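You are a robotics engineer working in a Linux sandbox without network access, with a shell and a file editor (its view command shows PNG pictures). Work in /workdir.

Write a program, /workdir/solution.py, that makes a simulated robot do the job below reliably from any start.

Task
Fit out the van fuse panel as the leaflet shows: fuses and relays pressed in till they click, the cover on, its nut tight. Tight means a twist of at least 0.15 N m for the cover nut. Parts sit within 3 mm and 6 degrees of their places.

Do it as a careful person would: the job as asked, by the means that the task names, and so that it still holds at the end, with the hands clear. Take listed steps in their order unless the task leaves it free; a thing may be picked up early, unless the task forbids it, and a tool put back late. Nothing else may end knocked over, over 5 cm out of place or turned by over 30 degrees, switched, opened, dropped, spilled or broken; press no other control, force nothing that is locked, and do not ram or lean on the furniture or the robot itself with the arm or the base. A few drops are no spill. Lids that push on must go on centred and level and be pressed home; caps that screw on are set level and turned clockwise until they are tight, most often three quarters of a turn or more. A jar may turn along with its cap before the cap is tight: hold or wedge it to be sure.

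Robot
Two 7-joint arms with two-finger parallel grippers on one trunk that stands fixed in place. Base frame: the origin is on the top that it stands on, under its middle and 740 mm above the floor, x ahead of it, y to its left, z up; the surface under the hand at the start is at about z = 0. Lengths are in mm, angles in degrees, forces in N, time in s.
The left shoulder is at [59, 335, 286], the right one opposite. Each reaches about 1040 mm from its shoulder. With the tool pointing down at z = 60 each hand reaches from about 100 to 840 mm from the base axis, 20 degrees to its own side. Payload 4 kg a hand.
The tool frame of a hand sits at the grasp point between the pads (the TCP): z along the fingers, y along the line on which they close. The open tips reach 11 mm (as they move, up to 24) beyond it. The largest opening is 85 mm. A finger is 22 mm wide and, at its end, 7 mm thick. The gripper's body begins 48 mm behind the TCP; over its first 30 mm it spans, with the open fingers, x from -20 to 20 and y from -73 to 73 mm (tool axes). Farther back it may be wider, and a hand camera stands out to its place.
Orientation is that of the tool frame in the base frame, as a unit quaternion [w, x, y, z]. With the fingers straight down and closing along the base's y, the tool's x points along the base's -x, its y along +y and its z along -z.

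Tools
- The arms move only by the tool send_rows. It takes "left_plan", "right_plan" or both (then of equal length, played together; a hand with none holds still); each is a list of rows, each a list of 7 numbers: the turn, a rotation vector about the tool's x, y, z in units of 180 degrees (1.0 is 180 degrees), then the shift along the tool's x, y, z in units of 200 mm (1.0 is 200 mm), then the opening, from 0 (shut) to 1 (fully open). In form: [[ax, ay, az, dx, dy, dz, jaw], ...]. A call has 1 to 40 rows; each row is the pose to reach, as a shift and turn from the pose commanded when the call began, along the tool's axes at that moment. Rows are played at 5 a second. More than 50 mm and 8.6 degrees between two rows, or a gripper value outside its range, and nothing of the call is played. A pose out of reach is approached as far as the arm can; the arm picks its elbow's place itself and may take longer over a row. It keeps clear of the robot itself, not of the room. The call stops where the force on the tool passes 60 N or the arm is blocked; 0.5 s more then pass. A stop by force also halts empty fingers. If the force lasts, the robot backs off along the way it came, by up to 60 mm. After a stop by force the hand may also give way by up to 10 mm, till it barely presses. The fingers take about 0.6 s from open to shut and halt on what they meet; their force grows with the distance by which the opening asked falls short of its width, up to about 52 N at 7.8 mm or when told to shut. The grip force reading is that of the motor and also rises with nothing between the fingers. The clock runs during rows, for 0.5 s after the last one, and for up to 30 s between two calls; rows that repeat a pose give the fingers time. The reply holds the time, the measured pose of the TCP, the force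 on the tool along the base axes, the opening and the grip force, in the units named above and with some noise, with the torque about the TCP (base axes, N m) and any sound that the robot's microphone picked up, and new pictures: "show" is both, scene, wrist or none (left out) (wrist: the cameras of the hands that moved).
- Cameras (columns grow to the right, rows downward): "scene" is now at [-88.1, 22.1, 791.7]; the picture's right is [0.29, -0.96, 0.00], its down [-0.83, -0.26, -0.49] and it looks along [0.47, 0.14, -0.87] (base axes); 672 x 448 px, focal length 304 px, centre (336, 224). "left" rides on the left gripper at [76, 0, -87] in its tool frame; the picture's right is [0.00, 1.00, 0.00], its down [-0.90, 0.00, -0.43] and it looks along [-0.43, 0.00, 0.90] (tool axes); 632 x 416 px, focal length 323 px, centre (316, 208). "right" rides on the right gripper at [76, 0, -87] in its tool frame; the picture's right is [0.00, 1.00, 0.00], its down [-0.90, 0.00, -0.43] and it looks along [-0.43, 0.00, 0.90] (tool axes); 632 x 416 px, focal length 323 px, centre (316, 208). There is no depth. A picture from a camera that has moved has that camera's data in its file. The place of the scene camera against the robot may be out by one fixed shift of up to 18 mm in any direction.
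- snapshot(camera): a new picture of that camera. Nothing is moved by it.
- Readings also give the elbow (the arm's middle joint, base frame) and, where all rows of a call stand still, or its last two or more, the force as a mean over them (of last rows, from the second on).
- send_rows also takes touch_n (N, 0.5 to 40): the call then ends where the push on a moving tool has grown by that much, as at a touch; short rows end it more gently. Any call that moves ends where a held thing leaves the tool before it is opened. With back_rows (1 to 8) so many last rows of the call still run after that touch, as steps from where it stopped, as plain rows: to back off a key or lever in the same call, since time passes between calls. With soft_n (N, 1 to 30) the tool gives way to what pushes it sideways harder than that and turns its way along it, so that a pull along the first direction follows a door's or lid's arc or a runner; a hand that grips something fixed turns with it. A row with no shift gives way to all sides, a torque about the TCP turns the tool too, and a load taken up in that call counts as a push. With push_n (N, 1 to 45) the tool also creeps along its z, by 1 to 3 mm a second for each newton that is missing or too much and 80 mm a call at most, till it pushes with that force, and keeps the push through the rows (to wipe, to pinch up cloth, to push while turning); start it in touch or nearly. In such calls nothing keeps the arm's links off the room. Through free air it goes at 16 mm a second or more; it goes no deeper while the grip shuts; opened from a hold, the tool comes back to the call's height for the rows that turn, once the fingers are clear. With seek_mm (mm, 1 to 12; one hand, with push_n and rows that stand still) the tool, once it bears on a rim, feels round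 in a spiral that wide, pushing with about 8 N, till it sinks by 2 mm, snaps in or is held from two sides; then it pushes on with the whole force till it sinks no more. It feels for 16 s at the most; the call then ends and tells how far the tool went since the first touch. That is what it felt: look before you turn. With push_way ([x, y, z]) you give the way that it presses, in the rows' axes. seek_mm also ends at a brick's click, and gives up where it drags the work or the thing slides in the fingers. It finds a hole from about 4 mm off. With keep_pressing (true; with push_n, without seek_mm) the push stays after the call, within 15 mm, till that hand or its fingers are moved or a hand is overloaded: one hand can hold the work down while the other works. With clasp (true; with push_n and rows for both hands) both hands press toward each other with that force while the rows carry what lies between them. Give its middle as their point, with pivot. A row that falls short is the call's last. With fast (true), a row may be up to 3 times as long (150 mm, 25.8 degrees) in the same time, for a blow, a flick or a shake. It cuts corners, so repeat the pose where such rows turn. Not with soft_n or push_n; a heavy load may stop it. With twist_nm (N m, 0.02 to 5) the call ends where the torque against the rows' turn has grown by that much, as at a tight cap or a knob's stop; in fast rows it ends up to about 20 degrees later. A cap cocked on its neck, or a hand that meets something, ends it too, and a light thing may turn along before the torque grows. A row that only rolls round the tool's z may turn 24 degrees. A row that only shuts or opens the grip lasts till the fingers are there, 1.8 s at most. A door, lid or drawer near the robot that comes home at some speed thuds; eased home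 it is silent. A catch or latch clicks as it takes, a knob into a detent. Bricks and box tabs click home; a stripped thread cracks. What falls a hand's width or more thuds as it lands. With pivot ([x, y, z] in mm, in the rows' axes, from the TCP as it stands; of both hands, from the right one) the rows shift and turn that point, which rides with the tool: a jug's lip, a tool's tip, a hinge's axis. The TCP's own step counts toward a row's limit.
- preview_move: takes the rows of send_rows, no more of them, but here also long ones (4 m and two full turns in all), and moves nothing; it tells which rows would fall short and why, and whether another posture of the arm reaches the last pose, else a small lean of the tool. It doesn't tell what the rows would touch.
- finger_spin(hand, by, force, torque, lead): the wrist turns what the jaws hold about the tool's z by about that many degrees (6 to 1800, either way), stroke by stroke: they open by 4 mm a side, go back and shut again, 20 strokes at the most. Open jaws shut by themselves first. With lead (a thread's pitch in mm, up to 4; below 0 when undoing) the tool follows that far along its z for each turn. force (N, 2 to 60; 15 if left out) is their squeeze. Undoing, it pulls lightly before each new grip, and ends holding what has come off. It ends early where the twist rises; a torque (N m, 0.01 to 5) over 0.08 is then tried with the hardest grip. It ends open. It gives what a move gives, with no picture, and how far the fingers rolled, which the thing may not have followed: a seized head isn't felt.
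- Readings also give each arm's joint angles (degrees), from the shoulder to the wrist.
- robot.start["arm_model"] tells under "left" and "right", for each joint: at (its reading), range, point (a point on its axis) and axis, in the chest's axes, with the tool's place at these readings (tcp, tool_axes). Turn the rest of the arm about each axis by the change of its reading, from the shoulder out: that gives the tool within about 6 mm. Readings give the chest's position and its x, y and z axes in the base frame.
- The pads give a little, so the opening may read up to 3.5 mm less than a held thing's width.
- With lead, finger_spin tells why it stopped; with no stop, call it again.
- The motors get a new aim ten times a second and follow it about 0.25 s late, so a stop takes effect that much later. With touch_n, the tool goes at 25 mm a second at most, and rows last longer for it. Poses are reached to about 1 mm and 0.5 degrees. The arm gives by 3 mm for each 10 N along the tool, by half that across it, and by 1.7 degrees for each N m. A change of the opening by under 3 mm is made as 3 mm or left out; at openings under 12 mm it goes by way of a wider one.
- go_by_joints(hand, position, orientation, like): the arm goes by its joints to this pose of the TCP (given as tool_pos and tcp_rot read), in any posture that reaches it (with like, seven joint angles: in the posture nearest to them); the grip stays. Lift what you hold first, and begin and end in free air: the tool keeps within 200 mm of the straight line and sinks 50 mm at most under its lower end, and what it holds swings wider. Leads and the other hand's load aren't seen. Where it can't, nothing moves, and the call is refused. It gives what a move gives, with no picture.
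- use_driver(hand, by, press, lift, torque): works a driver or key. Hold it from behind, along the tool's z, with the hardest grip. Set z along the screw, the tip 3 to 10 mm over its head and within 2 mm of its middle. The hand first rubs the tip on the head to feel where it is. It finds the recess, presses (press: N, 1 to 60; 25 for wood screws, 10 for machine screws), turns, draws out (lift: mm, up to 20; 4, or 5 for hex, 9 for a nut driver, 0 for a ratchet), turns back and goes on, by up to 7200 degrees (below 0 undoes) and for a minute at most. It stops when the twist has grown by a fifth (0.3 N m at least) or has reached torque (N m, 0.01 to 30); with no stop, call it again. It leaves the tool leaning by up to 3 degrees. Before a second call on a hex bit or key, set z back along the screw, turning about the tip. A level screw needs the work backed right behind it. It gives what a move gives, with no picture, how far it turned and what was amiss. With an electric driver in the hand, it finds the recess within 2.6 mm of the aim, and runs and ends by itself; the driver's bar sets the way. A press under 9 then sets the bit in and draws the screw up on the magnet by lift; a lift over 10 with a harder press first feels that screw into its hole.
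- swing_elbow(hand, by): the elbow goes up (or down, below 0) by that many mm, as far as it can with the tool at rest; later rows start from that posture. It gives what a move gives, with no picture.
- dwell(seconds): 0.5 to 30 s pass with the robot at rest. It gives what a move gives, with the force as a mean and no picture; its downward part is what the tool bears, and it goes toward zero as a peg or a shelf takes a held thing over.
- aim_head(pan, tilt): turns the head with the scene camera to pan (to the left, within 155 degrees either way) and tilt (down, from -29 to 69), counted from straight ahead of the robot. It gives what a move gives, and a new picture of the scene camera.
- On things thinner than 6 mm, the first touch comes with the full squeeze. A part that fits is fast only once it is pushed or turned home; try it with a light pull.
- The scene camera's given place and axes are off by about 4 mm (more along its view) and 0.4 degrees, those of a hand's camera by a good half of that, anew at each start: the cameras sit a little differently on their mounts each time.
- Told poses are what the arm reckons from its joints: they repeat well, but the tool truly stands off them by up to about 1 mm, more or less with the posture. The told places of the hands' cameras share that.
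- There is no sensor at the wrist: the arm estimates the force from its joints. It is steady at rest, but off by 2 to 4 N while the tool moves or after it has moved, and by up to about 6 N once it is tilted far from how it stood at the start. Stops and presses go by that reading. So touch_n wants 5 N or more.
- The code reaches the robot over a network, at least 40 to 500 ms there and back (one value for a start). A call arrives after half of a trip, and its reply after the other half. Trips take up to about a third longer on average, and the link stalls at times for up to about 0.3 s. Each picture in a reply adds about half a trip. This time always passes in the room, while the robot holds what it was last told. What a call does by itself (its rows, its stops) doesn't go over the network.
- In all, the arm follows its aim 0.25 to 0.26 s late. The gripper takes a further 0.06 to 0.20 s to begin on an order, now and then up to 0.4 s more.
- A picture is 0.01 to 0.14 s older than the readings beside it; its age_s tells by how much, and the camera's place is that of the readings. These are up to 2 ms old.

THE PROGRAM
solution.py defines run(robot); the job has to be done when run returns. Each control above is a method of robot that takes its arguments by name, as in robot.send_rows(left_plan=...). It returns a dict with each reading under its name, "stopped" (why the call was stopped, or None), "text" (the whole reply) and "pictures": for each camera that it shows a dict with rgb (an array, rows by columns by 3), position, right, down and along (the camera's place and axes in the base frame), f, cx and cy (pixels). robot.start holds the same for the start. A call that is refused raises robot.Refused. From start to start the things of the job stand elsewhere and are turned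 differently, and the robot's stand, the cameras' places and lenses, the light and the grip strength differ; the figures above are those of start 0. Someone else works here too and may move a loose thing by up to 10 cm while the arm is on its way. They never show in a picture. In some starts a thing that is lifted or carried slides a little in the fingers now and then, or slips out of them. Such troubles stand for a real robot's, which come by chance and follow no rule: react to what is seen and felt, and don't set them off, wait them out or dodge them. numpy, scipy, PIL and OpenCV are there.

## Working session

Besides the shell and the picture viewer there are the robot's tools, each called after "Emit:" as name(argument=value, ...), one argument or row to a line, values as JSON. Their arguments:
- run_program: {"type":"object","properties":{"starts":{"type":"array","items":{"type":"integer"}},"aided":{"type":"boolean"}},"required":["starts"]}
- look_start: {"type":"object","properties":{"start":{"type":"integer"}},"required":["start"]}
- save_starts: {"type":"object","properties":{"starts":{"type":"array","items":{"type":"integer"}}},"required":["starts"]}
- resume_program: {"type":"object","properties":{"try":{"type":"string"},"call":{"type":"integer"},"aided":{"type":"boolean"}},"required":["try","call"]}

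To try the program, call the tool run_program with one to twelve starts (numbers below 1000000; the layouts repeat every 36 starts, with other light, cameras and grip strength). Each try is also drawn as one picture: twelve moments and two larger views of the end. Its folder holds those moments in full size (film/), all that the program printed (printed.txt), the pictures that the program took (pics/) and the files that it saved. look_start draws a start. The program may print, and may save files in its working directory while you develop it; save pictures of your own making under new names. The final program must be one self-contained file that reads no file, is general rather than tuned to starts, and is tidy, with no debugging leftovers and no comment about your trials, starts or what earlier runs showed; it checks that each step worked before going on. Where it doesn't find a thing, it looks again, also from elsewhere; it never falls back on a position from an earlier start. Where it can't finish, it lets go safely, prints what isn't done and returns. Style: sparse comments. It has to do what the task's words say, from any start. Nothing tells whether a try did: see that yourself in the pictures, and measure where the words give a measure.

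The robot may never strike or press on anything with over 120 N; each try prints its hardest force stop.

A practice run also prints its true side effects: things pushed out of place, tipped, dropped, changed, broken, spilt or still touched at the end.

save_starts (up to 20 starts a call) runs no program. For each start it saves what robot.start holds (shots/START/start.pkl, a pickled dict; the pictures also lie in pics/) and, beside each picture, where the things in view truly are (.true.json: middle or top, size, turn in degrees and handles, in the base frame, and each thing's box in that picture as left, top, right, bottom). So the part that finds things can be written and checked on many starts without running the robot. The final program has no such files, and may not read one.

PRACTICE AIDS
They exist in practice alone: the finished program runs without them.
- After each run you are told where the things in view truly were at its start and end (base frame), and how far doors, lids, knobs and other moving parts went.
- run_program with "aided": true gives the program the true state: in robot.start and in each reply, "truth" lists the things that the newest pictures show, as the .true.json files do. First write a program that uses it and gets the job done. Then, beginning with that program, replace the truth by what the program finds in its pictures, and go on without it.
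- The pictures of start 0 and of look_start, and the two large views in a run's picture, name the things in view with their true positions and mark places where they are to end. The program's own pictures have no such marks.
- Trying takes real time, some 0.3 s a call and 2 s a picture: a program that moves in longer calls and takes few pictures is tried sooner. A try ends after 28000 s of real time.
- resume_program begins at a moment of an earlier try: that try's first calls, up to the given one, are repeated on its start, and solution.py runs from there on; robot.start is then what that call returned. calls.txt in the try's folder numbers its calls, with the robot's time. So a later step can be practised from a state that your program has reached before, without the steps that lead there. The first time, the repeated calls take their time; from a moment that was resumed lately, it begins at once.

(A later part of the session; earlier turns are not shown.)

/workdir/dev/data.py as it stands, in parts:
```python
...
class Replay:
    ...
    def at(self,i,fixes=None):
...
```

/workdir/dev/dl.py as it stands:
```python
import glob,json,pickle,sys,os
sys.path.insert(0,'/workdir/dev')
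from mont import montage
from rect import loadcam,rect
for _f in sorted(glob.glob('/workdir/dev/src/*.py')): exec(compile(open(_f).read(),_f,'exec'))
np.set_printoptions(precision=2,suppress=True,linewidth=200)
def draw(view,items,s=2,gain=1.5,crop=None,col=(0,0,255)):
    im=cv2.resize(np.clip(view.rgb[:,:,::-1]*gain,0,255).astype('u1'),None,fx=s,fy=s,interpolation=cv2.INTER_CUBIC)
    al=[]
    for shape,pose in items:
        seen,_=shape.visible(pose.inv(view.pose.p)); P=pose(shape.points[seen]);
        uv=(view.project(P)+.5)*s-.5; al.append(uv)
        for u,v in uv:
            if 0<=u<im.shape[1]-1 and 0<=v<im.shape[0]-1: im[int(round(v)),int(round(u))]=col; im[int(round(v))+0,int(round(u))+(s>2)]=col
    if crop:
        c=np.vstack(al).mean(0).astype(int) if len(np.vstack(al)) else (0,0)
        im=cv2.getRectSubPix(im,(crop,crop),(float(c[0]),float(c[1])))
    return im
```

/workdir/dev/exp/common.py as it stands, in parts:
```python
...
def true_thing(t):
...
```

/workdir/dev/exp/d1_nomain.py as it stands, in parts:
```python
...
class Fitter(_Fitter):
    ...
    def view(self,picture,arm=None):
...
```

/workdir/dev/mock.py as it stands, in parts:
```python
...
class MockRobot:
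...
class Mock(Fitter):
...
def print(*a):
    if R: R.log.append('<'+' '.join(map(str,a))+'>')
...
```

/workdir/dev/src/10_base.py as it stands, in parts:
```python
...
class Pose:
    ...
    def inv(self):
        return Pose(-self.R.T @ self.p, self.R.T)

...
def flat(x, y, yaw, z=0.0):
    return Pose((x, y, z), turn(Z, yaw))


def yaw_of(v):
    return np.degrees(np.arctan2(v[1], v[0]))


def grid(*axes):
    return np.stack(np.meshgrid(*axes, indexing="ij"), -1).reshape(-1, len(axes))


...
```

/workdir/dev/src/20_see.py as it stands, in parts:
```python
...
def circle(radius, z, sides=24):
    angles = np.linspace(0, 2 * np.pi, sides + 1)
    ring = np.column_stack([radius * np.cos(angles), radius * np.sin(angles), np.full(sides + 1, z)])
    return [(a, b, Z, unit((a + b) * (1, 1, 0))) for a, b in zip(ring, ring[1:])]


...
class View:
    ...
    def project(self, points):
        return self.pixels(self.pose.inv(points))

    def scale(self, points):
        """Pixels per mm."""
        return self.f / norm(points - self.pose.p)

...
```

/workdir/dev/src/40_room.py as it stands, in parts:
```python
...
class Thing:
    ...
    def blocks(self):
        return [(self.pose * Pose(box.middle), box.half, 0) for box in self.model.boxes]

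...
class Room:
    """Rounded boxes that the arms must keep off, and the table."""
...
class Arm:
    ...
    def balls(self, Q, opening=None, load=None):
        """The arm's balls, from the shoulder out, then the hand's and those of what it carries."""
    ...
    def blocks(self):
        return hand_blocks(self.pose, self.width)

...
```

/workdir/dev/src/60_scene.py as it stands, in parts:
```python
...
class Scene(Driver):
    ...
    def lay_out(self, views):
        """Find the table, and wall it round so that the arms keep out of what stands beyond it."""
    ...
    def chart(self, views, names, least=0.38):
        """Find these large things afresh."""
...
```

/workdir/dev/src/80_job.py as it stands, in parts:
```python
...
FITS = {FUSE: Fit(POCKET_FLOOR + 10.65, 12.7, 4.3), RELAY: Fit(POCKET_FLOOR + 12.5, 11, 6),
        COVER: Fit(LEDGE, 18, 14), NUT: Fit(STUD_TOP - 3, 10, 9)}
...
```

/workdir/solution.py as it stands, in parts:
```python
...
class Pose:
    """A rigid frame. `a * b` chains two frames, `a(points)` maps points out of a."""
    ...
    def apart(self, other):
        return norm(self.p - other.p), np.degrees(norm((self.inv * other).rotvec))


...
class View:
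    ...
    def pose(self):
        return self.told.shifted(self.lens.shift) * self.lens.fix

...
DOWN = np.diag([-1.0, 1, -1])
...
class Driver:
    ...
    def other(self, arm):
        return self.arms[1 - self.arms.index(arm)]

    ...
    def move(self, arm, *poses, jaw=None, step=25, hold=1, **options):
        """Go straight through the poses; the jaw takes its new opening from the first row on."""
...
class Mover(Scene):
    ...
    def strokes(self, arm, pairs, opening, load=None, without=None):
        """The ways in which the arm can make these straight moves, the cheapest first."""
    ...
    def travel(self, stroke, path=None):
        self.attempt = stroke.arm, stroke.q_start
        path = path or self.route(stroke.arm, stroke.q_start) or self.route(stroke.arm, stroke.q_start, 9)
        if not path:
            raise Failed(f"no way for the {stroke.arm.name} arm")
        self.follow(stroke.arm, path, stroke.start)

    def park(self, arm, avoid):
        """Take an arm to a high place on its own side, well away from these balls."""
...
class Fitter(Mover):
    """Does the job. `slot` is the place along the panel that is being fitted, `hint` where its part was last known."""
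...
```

```bash
cd /workdir/dev; export OMP_NUM_THREADS=1 OPENBLAS_NUM_THREADS=1; cat > c22.py <<'EOF'
from data import *
R=Replay('023_start22'); v=R.at(len(R.rec)-1); D=R.D; a=D.arms[1]
hit=[[25.4,30.4,49.3,65.7,-25.5,104.1,-141.4],[35.5,31.6,49.3,71.4,-20.4,100.1,-142.8],[34.9,32.,50.8,76.4,-20.2,97.7,-144.5],[38.9,39.8,61.4,97.2,-25.5,93.9,-147.2],[42.6,40.8,62.5,100.5,-25.8,93.4,-147.1],[42.,39.,63.4,102.3,-25.,91.6,-146.6]]
q0=np.array([-6.4,26.5,41.5,54.2,-17.8,104.7,-139.9]); q1=np.array([53.69,44.11,67.9,111.01,-27.9,90.26,-149.32])
free=[q0+(q1-q0)*s for s in np.linspace(0,1,21)]
G=grid(np.arange(380,680,6),np.arange(-450,-150,6),np.arange(250,600,6))
def gap(q):
    b=a.balls(np.array(q),85)[0]; return (cdist(G,b[:,:3])-b[:,3]).min(1)
H=np.array([gap(q) for q in hit]); F=np.min([gap(q) for q in free],0)
sc=np.abs(H-H.mean(0)).mean(0)+np.maximum(0,H.mean(0)-F-6)+0.2*np.abs(H.mean(0))
for k in np.argsort(sc)[:12]: print(G[k],H[:,k].round(),F[k].round(),sc[k].round(1))
P=G[sc.argmin()]
ims=[]
for i in range(len(R.rec)-4,len(R.rec)):
    v=R.at(i); im=np.ascontiguousarray(np.clip(v.rgb[:,:,::-1]*1.5,0,255).astype('u1'))
    cv2.circle(im,tuple(int(c) for c in v.project(P)),int(30*v.scale(P)),(0,0,255)); ims.append(im)
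cv2.imwrite('/workdir/view/a.png',np.vstack([np.hstack(ims[i:i+2]) for i in (0,2)]))
EOF
python3 c22.py
```

```text
[ 452 -318  448] [ 6.  8.  7.  6. 11. -1.] 5.0 3.7
[ 452 -312  448] [11.  4.  3.  5.  9. -1.] 1.0 4.4
[ 548 -282  460] [ -8.  -6.  -5.  -5. -11.   6.] -11.0 4.6
[ 440 -312  460] [10.  9.  8. 13. 10. -1.] 9.0 4.7
[ 554 -282  478] [ -2.  -0. -10.  -4.  -3.  12.] -4.0 4.8
[ 548 -282  466] [ -6.  -6.  -9.  -7. -11.   6.] -11.0 4.9
[ 548 -282  454] [ -8.  -4.  -5.  -3. -11.   7.] -9.0 4.9
[ 554 -282  466] [-10.  -2.  -4.  -3.  -5.  11.] -6.0 4.9
[ 554 -282  472] [-6. -2. -7. -4. -4. 11.] -5.0 4.9
[ 458 -318  448] [ 7. 11.  2.  2.  6. -6.] 1.0 5.0
[ 554 -276  472] [-2. -5. -7.  1. -2. 14.] -2.0 5.0
[ 554 -282  460] [-12.  -1.  -0.  -1.  -6.  11.] -5.0 5.1
```

View /workdir/view/a.png

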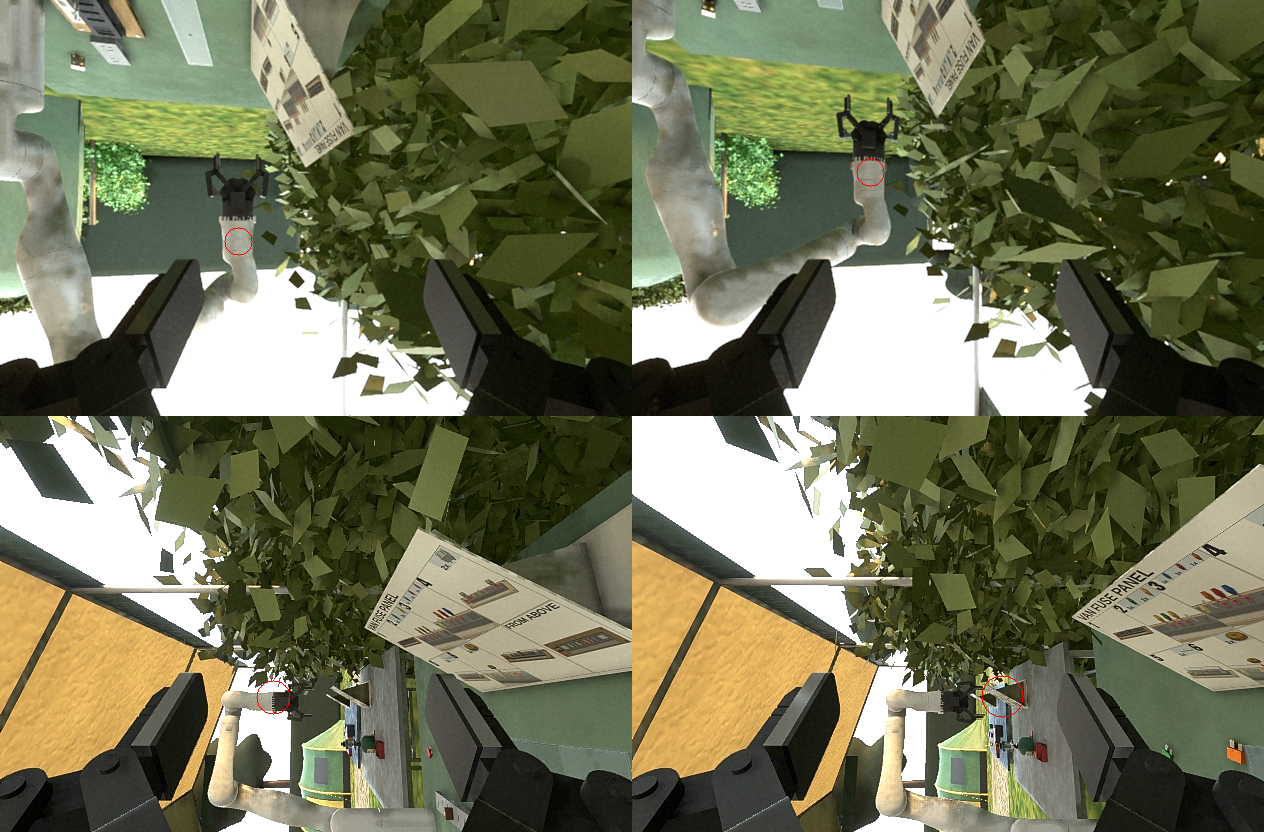

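```bash
cd /workdir/dev; cat > exp/e8.py <<'EOF'

def run(robot):
    D=Fitter(robot); L,R=D.arms
    def lean(r): return ''.join(l for l in r['text'].split('\n') if 'leant' in l)
    log=[]
    D.things=[true_thing(t) for t in robot.start['truth'] if t['name']!='brown fuse']
    for arm,ys in ((R,np.arange(-660,-99,70)),(L,np.arange(320,-41,-70))):
        o=D.other(arm)
        D.park(o,np.array([(450,ys.mean(),400,350)]))
        Rt=DOWN
        st=D.strokes(arm,[(p,p) for p in [Pose((330,ys[0],300),Rt)]],85)
        st.sort(key=lambda s:abs(s.q_start[2])+200*(s.q_start[1]<0)+abs(s.q_start[4]))
        D.travel(st[0])
        for y in ys:
            D.move(arm,Pose((330,y,300),Rt),jaw=0,step=12)
            for x in np.arange(345,720,15):
                r=D.move(arm,Pose((x,y,300),Rt),hold=0,step=8,touch_n=15)
                hit=bool(lean(r) or r['stopped']); log.append((arm.name,arm.q,hit,arm.force))
                if hit or arm.pose.apart(Pose((x,y,300),Rt))[0]>6:
                    print(arm.name,'y',y,arm.pose.p,arm.force,r[arm.name+'_torque'],(r['stopped'] or '')[22:60],lean(r),'' if hit else 'SHORT'); break
            D.move(arm,Pose((330,y,300),Rt),step=15)
    pickle.dump(log,open('log.pkl','wb'))
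EOF
cat src/[1-8]*.py exp/common.py exp/e8.py > ../solution.py
```

```text
(no output)
```

Emit:
run_program(
  starts=[22,1],
  aided=true,
)

```text
start 22: the program ran to its end; ended at 522 s after 364 calls; force stops 0; side effects: none; picture: runs/025_start22/film.png
truly, at the start (base frame, mm): fuse cover middle [357.0, -332.0, 18.0], turned -88.0 degrees; yellow fuse middle [131.0, -59.0, 17.0], turned 105.0 degrees; green fuse middle [332.0, 56.0, 5.0], turned -30.0 degrees; yellow fuse middle [310.0, 117.0, 5.0], turned -42.0 degrees; orange fuse middle [362.0, -137.0, 5.0], turned -12.0 degrees; red fuse middle [291.0, 279.0, 5.0], turned -56.0 degrees; blue fuse middle [225.0, -35.0, 5.0], turned -135.0 degrees; plug-in relay middle [-23.0, -448.0, 14.0], turned -179.0 degrees; plug-in relay middle [61.0, -577.0, 14.0], turned 66.0 degrees; cover nut middle [238.0, 60.0, 7.0], turned 159.0 degrees; leaflet middle [572.0, -319.0, 133.0], turned -88.0 degrees
truly, at the end (base frame, mm): fuse cover middle [357.0, -332.0, 18.0], turned -88.0 degrees; yellow fuse middle [131.0, -59.0, 17.0], turned 105.0 degrees; green fuse middle [332.0, 56.0, 5.0], turned -30.0 degrees; yellow fuse middle [310.0, 117.0, 5.0], turned -42.0 degrees; orange fuse middle [362.0, -137.0, 5.0], turned -12.0 degrees; red fuse middle [291.0, 279.0, 5.0], turned -56.0 degrees; blue fuse middle [225.0, -35.0, 5.0], turned -135.0 degrees; plug-in relay middle [-23.0, -448.0, 14.0], turned -179.0 degrees; plug-in relay middle [61.0, -577.0, 14.0], turned 66.0 degrees; cover nut middle [238.0, 60.0, 7.0], turned 159.0 degrees; brown fuse middle [160.0, 100.0, 20.0], turned -90.0 degrees; fuse holder middle [160.0, 100.0, 8.0], turned -90.0 degrees; relay holder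 middle [160.0, -510.0, 8.0], turned -90.0 degrees; leaflet middle [572.0, -319.0, 133.0], turned -88.0 degrees
right y -660 [ 631.6 -659.5  299.5] [-0.3  2.1  0.5] [-0.37, -0.07, 0.03]   SHORT
right y -590 [ 667.8 -590.3  299.6] [-0.4  1.5 -0.9] [-0.28, -0.06, -0.07]   SHORT
right y -520 [ 691.9 -520.1  300.4] [-0.1  3.3 -0.2] [-0.57, 0.06, -0.07]   SHORT
right y -310 [ 579.6 -312.2  300.1] [-0.3  1.7  0.1] [-0.36, -0.07, -0.03] t hand): the force on the tool changed  
right y -240 [ 535.2 -238.7  299.1] [-1.6  2.3  0. ] [-0.34, -0.21, -0.03] t hand): the force on the tool changed  
right y -170 [ 628.4 -167.9  299.9] [-2.   3.8 -0.7] [-0.6, -0.29, 0.0] t hand): the force on the tool changed  
right y -100 [606.5 -99.  300.4] [-3.1  0.4 -0.8] [-0.07, -0.5, -0.06] t hand): the force on the tool changed  
left y 110 [666.4 111.7 301.4] [-4.3  0.7  1.4] [0.3, 0.07, 0.03]  hand): the force on the tool changed   
left y 40 [650.5  39.7 299.9] [-13.4   6.6  -4.8] [-0.03, -1.07, -0.39]  hand): the force on the tool changed   
left y -30 [614.9 -29.8 304.8] [ 1.6 -1.9  6.6] [0.18, -0.09, 0.12]   SHORT

start 1: the program ran to its end; ended at 518 s after 366 calls; force stops 0; side effects: none; picture: runs/025_start1/film.png
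truly, at the start (base frame, mm): fuse cover middle [329.0, -279.0, 18.0], turned -91.0 degrees; yellow fuse middle [327.0, -82.0, 5.0], turned -147.0 degrees; green fuse middle [316.0, 183.0, 5.0], turned 134.0 degrees; orange fuse middle [294.0, 277.0, 5.0], turned 33.0 degrees; red fuse middle [348.0, -1.0, 5.0], turned 127.0 degrees; blue fuse middle [237.0, 192.0, 5.0], turned 70.0 degrees; plug-in relay middle [265.0, -191.0, 18.0], turned 1.0 degrees; plug-in relay middle [250.0, -368.0, 14.0], turned 32.0 degrees; cover nut middle [75.0, 254.0, 7.0], turned -40.0 degrees; leaflet middle [536.0, -124.0, 133.0], turned -99.0 degrees; brown fuse middle [160.0, 200.0, 20.0], turned -90.0 degrees; fuse holder middle [160.0, 200.0, 8.0], turned -90.0 degrees; relay holder middle [160.0, -410.0, 8.0], turned -90.0 degrees
truly, at the end (base frame, mm): fuse cover middle [329.0, -279.0, 18.0], turned -91.0 degrees; yellow fuse middle [327.0, -82.0, 5.0], turned -147.0 degrees; green fuse middle [316.0, 183.0, 5.0], turned 134.0 degrees; orange fuse middle [294.0, 277.0, 5.0], turned 33.0 degrees; red fuse middle [348.0, -1.0, 5.0], turned 127.0 degrees; blue fuse middle [237.0, 192.0, 5.0], turned 70.0 degrees; plug-in relay middle [265.0, -191.0, 18.0], turned 1.0 degrees; plug-in relay middle [250.0, -368.0, 14.0], turned 32.0 degrees; cover nut middle [75.0, 254.0, 7.0], turned -40.0 degrees; leaflet middle [536.0, -124.0, 133.0], turned -99.0 degrees; brown fuse middle [160.0, 200.0, 20.0], turned -90.0 degrees; fuse holder middle [160.0, 200.0, 8.0], turned -90.0 degrees; relay holder middle [160.0, -410.0, 8.0], turned -90.0 degrees
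right y -660 [ 631.4 -660.1  299.2] [0.2 0.2 0. ] [-0.09, -0.09, -0.13]   SHORT
right y -590 [ 667.1 -589.9  301.5] [-0.4 -0.6  0.1] [0.11, 0.12, -0.09]   SHORT
right y -520 [ 691.8 -519.9  298.9] [ 0.3  0.1 -0.2] [0.01, 0.01, -0.04]   SHORT
right y -170 [ 530.4 -168.8  298.7] [-1.6 -0.3 -0.1] [0.01, -0.11, -0.14] t hand): the force on the tool changed  
right y -100 [548.2 -98.3 299.9] [-3.4 -0.4  0.8] [-0.02, -0.67, -0.14] t hand): the force on the tool changed  
left y 180 [664.2 176.2 302. ] [-0.6 -2.1 -0.5] [0.39, -0.11, 0.02]  hand): the force on the tool changed   
left y 110 [635.4 111.  301.1] [-1.5  1.   1.1] [0.0, -0.11, 0.11]  hand): the force on the tool changed   
left y 40 [604.   40.1 300.2] [-3.2 -0.5  0.6] [0.2, -0.21, 0.21]  hand): the force on the tool changed   
left y -30 [616.  -29.5 298.6] [-2.1  0.3 -0.2] [0.09, -0.19, 0.05]   SHORT
```

```bash
cd /workdir/dev; export OMP_NUM_THREADS=1 OPENBLAS_NUM_THREADS=1; cat > c22.py <<'EOF'
from data import *
R=Replay('023_start22')
P=np.array([590,-275,460.]); ims=[]
for i in range(len(R.rec)-4,len(R.rec)):
    v=R.at(i); im=np.ascontiguousarray(np.clip(v.rgb[:,:,::-1]*1.8,0,255).astype('u1')); uv=v.project(P)
    im=cv2.resize(cv2.getRectSubPix(im,(150,150),tuple(map(float,uv))),None,fx=3,fy=3,interpolation=cv2.INTER_CUBIC)
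    cv2.circle(im,(225,225),int(90*v.scale(P)),(0,0,255)); ims.append(im)
cv2.imwrite('/workdir/view/a.png',np.hstack(ims))
import mock
for s in range(36):
    r=mock.MockRobot(s); F=mock.Mock(r); r.F=F
    V=[F.view(r.start['pictures'][c],a) for c,a in zip(('scene','left','right'),[None]+F.arms)]
    F.lay_out(V); F.chart(V,['panel']); Pn=F.panel; yaw=round(yaw_of(Pn.pose.R[:,0])/45)*45; Pp=flat(*Pn.pose.p[:2],yaw)
    for t in r.truth:
        if t.name in('fuse holder','relay holder'): Pp=flat(*t.pose.p[:2],yaw)*Pose((350 if 'fuse' in t.name else -260,35,0))
    T=Pp.inv(np.c_[F.table,np.zeros(len(F.table))])
    L=[t for t in r.truth if t.name=='leaflet']
    out=f'{s:2} yaw {yaw:4} far {T[:,1].max():.0f} x {T[:,0].min():.0f}..{T[:,0].max():.0f} parts y<{max(Pp.inv(t.pose(t.model.corners))[:,1].max() for t in r.truth if t.model in FITS):.0f}'
    if L: out+=f' leaflet {Pp.inv(L[0].pose.p)[:2].round()}'
    for a in F.arms:
        b=a.balls(a.q)[0]; bp=Pp.inv(b[:,:3])
        out+=f' | foot {Pp.inv(a.foot[0].p)[:2].round()} tcp {Pp.inv(a.pose.p).round()} maxy {(bp[:,1]+b[:,3])[3:].max():.0f}'
        if L: out+=f' gapL {(Room(L[0].blocks()).gap(b[:,:3],300)-b[:,3]).min():.0f}'
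    print(out.replace('. ',' ').replace('.]',']'))
EOF
python3 c22.py
```

```text
 0 yaw -135 far 507 x -647..665 parts y<207 leaflet [ 17 358] | foot [ 124 -236] tcp [-347 -137  284] maxy -72 gapL 236 | foot [591 231] tcp [100 183 249] maxy 290 gapL 105
 1 yaw  -90 far 525 x -630..650 parts y<175 leaflet [-26 341] | foot [-480 -135] tcp [-246  168  350] maxy 243 gapL 223 | foot [ 180 -135] tcp [119 277 299] maxy 352 gapL 53
 2 yaw -135 far 493 x -647..665 parts y<174 leaflet [-154  361] | foot [ 124 -236] tcp [-193 -132  338] maxy -67 gapL 236 | foot [591 231] tcp [119 205 272] maxy 291 gapL 168
 3 yaw  -90 far 505 x -630..650 parts y<234 leaflet [ 42 386] | foot [-380 -135] tcp [-150  167  350] maxy 242 gapL 236 | foot [ 280 -135] tcp [132 227 326] maxy 302 gapL 161
 4 yaw -135 far 521 x -647..665 parts y<228 leaflet [-77 396] | foot [ 124 -236] tcp [-296 -168  297] maxy -103 gapL 236 | foot [591 231] tcp [124 212 320] maxy 291 gapL 182
 5 yaw -180 far 515 x -640..520 parts y<258 leaflet [-112  399] | foot [ 240 -275] tcp [ -71 -217  338] maxy -136 gapL 236 | foot [240 385] tcp [-148  158  319] maxy 442 gapL 82
 6 yaw  -90 far 515 x -640..620 parts y<221 leaflet [-97 366] | foot [-530 -185] tcp [-288  206  296] maxy 281 gapL 165 | foot [ 130 -185] tcp [ 48 239 305] maxy 313 gapL 139
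 7 yaw -180 far 535 x -640..460 parts y<200 leaflet [-66 385] | foot [ 240 -275] tcp [-159 -371  365] maxy -160 gapL 236 | foot [240 385] tcp [-156  112  276] maxy 434 gapL 42
 8 yaw  -90 far 525 x -650..650 parts y<195 leaflet [-124  343] | foot [-480 -135] tcp [-172  264  363] maxy 339 gapL 122 | foot [ 180 -135] tcp [252 236 342] maxy 311 gapL 194
 9 yaw -135 far 507 x -647..665 parts y<235 leaflet [  2 355] | foot [ 124 -236] tcp [-353  -88  269] maxy -24 gapL 236 | foot [591 231] tcp [117 203 352] maxy 290 gapL 157
10 yaw  -90 far 515 x -630..650 parts y<210 leaflet [ -4 372] | foot [-480 -185] tcp [-307  187  300] maxy 262 gapL 181 | foot [ 180 -185] tcp [145 212 339] maxy 287 gapL 190
11 yaw  -90 far 511 x -648..656 parts y<232 leaflet [-87 377] | foot [-574 -189] tcp [-260  210  379] maxy 285 gapL 216 | foot [  86 -189] tcp [187 154 372] maxy 229 gapL 236
12 yaw -135 far 521 x -647..665 parts y<214 leaflet [-69 373] | foot [ 124 -236] tcp [-297 -143  330] maxy -78 gapL 236 | foot [591 231] tcp [106 190 346] maxy 288 gapL 187
13 yaw -135 far 521 x -647..665 parts y<197 leaflet [ 42 350] | foot [ 124 -236] tcp [-291 -165  345] maxy -100 gapL 236 | foot [590 231] tcp [ 91 170 249] maxy 288 gapL 134
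14 yaw -135 far 521 x -632..665 parts y<178 leaflet [-130  338] | foot [ 124 -236] tcp [-221 -175  351] maxy -110 gapL 236 | foot [591 231] tcp [122 208 359] maxy 291 gapL 178
15 yaw -135 far 507 x -647..665 parts y<217 leaflet [-16 396] | foot [ 124 -236] tcp [-200 -131  371] maxy -66 gapL 236 | foot [591 231] tcp [122 209 374] maxy 291 gapL 189
16 yaw  -90 far 516 x -629..671 parts y<203 leaflet [-27 397] | foot [-459 -124] tcp [-132  275  369] maxy 350 gapL 168 | foot [ 201 -124] tcp [341 302 347] maxy 377 gapL 155
17 yaw  -90 far 515 x -620..640 parts y<244 leaflet [-46 386] | foot [-530 -185] tcp [-229  214  374] maxy 289 gapL 212 | foot [ 130 -185] tcp [164 230 313] maxy 304 gapL 167
18 yaw  -90 far 495 x -639..621 parts y<264 leaflet [-41 386] | foot [-529 -185] tcp [-255  212  379] maxy 287 gapL 215 | foot [ 131 -185] tcp [ 53 139 369] maxy 214 gapL 236
19 yaw  -90 far 495 x -640..640 parts y<208 leaflet [ 68 391] | foot [-530 -185] tcp [-157  213  364] maxy 288 gapL 222 | foot [ 130 -185] tcp [220 206 327] maxy 281 gapL 188
20 yaw  -90 far 515 x -620..660 parts y<220 leaflet [-33 398] | foot [-530 -185] tcp [-235  214  379] maxy 288 gapL 231 | foot [ 130 -185] tcp [ 65 131 333] maxy 206 gapL 236
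21 yaw -135 far 507 x -647..665 parts y<205 leaflet [-55 385] | foot [ 124 -236] tcp [-338 -192  270] maxy -127 gapL 236 | foot [591 231] tcp [ 97 177 287] maxy 289 gapL 176
22 yaw  -90 far 524 x -655..649 parts y<214 leaflet [ 68 396] | foot [-581 -116] tcp [-208  366  281] maxy 441 gapL 39 | foot [  79 -116] tcp [299 311 309] maxy 386 gapL 110
23 yaw  -90 far 495 x -640..640 parts y<222 leaflet [ 88 356] | foot [-530 -185] tcp [-183  214  361] maxy 289 gapL 153 | foot [ 130 -185] tcp [266 115 366] maxy 190 gapL 236
24 yaw -135 far 521 x -646..665 parts y<213 leaflet [ 16 394] | foot [ 125 -136] tcp [-243  -46  308] maxy 18 gapL 236 | foot [591 331] tcp [122 308 288] maxy 391 gapL 63
25 yaw -135 far 521 x -647..665 parts y<211 leaflet [-50 400] | foot [ 124 -236] tcp [-294 -105  310] maxy -41 gapL 236 | foot [591 231] tcp [114 200 340] maxy 290 gapL 181
26 yaw  -90 far 508 x -638..646 parts y<226 leaflet [ 87 357] | foot [-564 -152] tcp [-208  247  379] maxy 322 gapL 139 | foot [  96 -152] tcp [255 181 323] maxy 255 gapL 208
27 yaw -135 far 507 x -647..665 parts y<217 leaflet [-139  384] | foot [ 124 -236] tcp [-208 -141  379] maxy -76 gapL 236 | foot [590 231] tcp [102 186 278] maxy 289 gapL 182
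28 yaw  -90 far 506 x -642..643 parts y<259 leaflet [-34 397] | foot [-567 -134] tcp [-247  265  379] maxy 340 gapL 181 | foot [  93 -134] tcp [140 197 348] maxy 272 gapL 221
29 yaw  -90 far 505 x -650..630 parts y<230 leaflet [ 92 378] | foot [-180 -135] tcp [-482  212  312] maxy 287 gapL 236 | foot [ 480 -135] tcp [141 181 292] maxy 256 gapL 194
30 yaw  -90 far 515 x -650..650 parts y<233 leaflet [-49 383] | foot [-480 -185] tcp [-223  294  297] maxy 368 gapL 84 | foot [ 180 -185] tcp [298 170 349] maxy 245 gapL 236
31 yaw  -90 far 515 x -654..650 parts y<163 leaflet [-65 404] | foot [-580 -185] tcp [-174  293  293] maxy 368 gapL 120 | foot [  80 -185] tcp [358 216 299] maxy 290 gapL 236
32 yaw  180 far 501 x -633..507 parts y<223 | foot [ 248 -269] tcp [-120 -275  369] maxy -194 | foot [247 391] tcp [-167  838  247] maxy 920
33 yaw -135 far 521 x -647..665 parts y<209 leaflet [-49 383] | foot [ 124 -236] tcp [-341 -176  294] maxy -112 gapL 236 | foot [591 231] tcp [134 220 286] maxy 298 gapL 136
34 yaw  -90 far 515 x -664..640 parts y<233 leaflet [-81 355] | foot [-590 -144] tcp [-304  253  360] maxy 328 gapL 139 | foot [  70 -145] tcp [ 98 205 344] maxy 280 gapL 182
35 yaw  -90 far 513 x -626..634 parts y<168 leaflet [-165  340] | foot [-536 -127] tcp [-208  356  300] maxy 432 gapL 19 | foot [ 124 -127] tcp [253 240 361] maxy 315 gapL 236
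```

View /workdir/view/a.png

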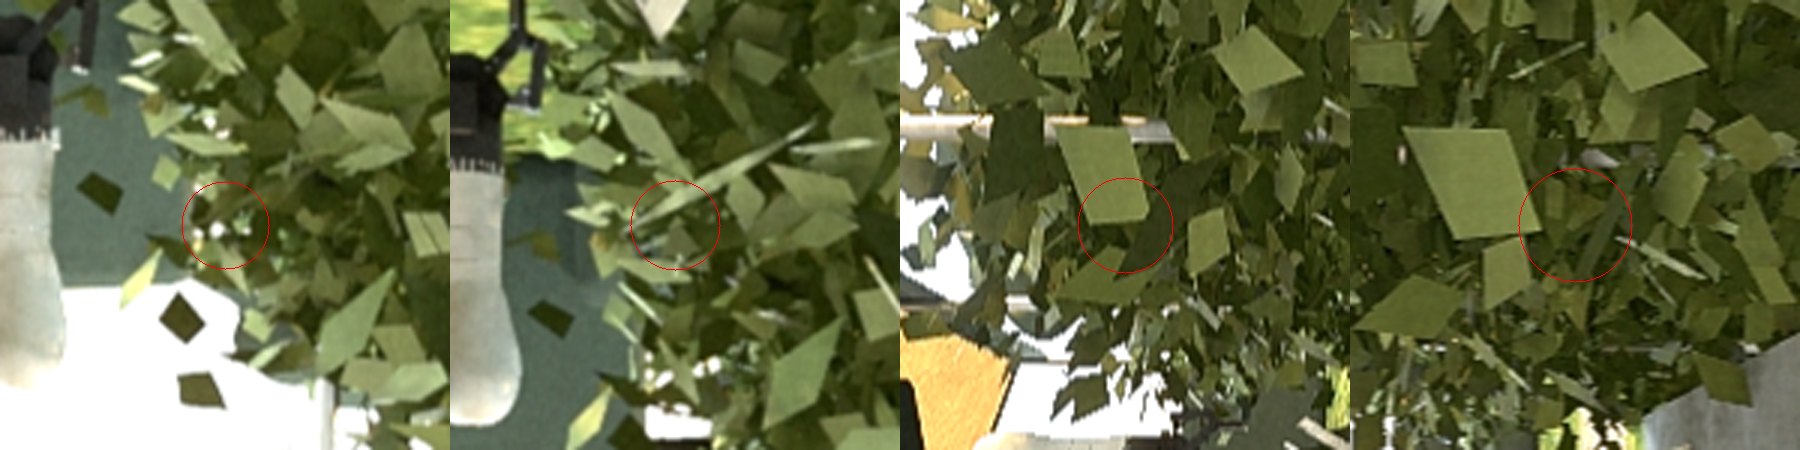

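```bash
cd /workdir; python3 -c "
import cv2,numpy as np
I=[cv2.resize(cv2.imread(f'shots/{s}/pics/000_{c}.png'),(632,416)) for s in (32,5) for c in ('scene','left','right')]
cv2.imwrite('/workdir/view/a.png',np.clip(np.vstack([np.hstack(I[:3]),np.hstack(I[3:])])*1.3,0,255))"
```

```text
[ WARN:0@0.130] global loadsave.cpp:1063 imwrite_ Unsupported depth image for selected encoder is fallbacked to CV_8U.
```

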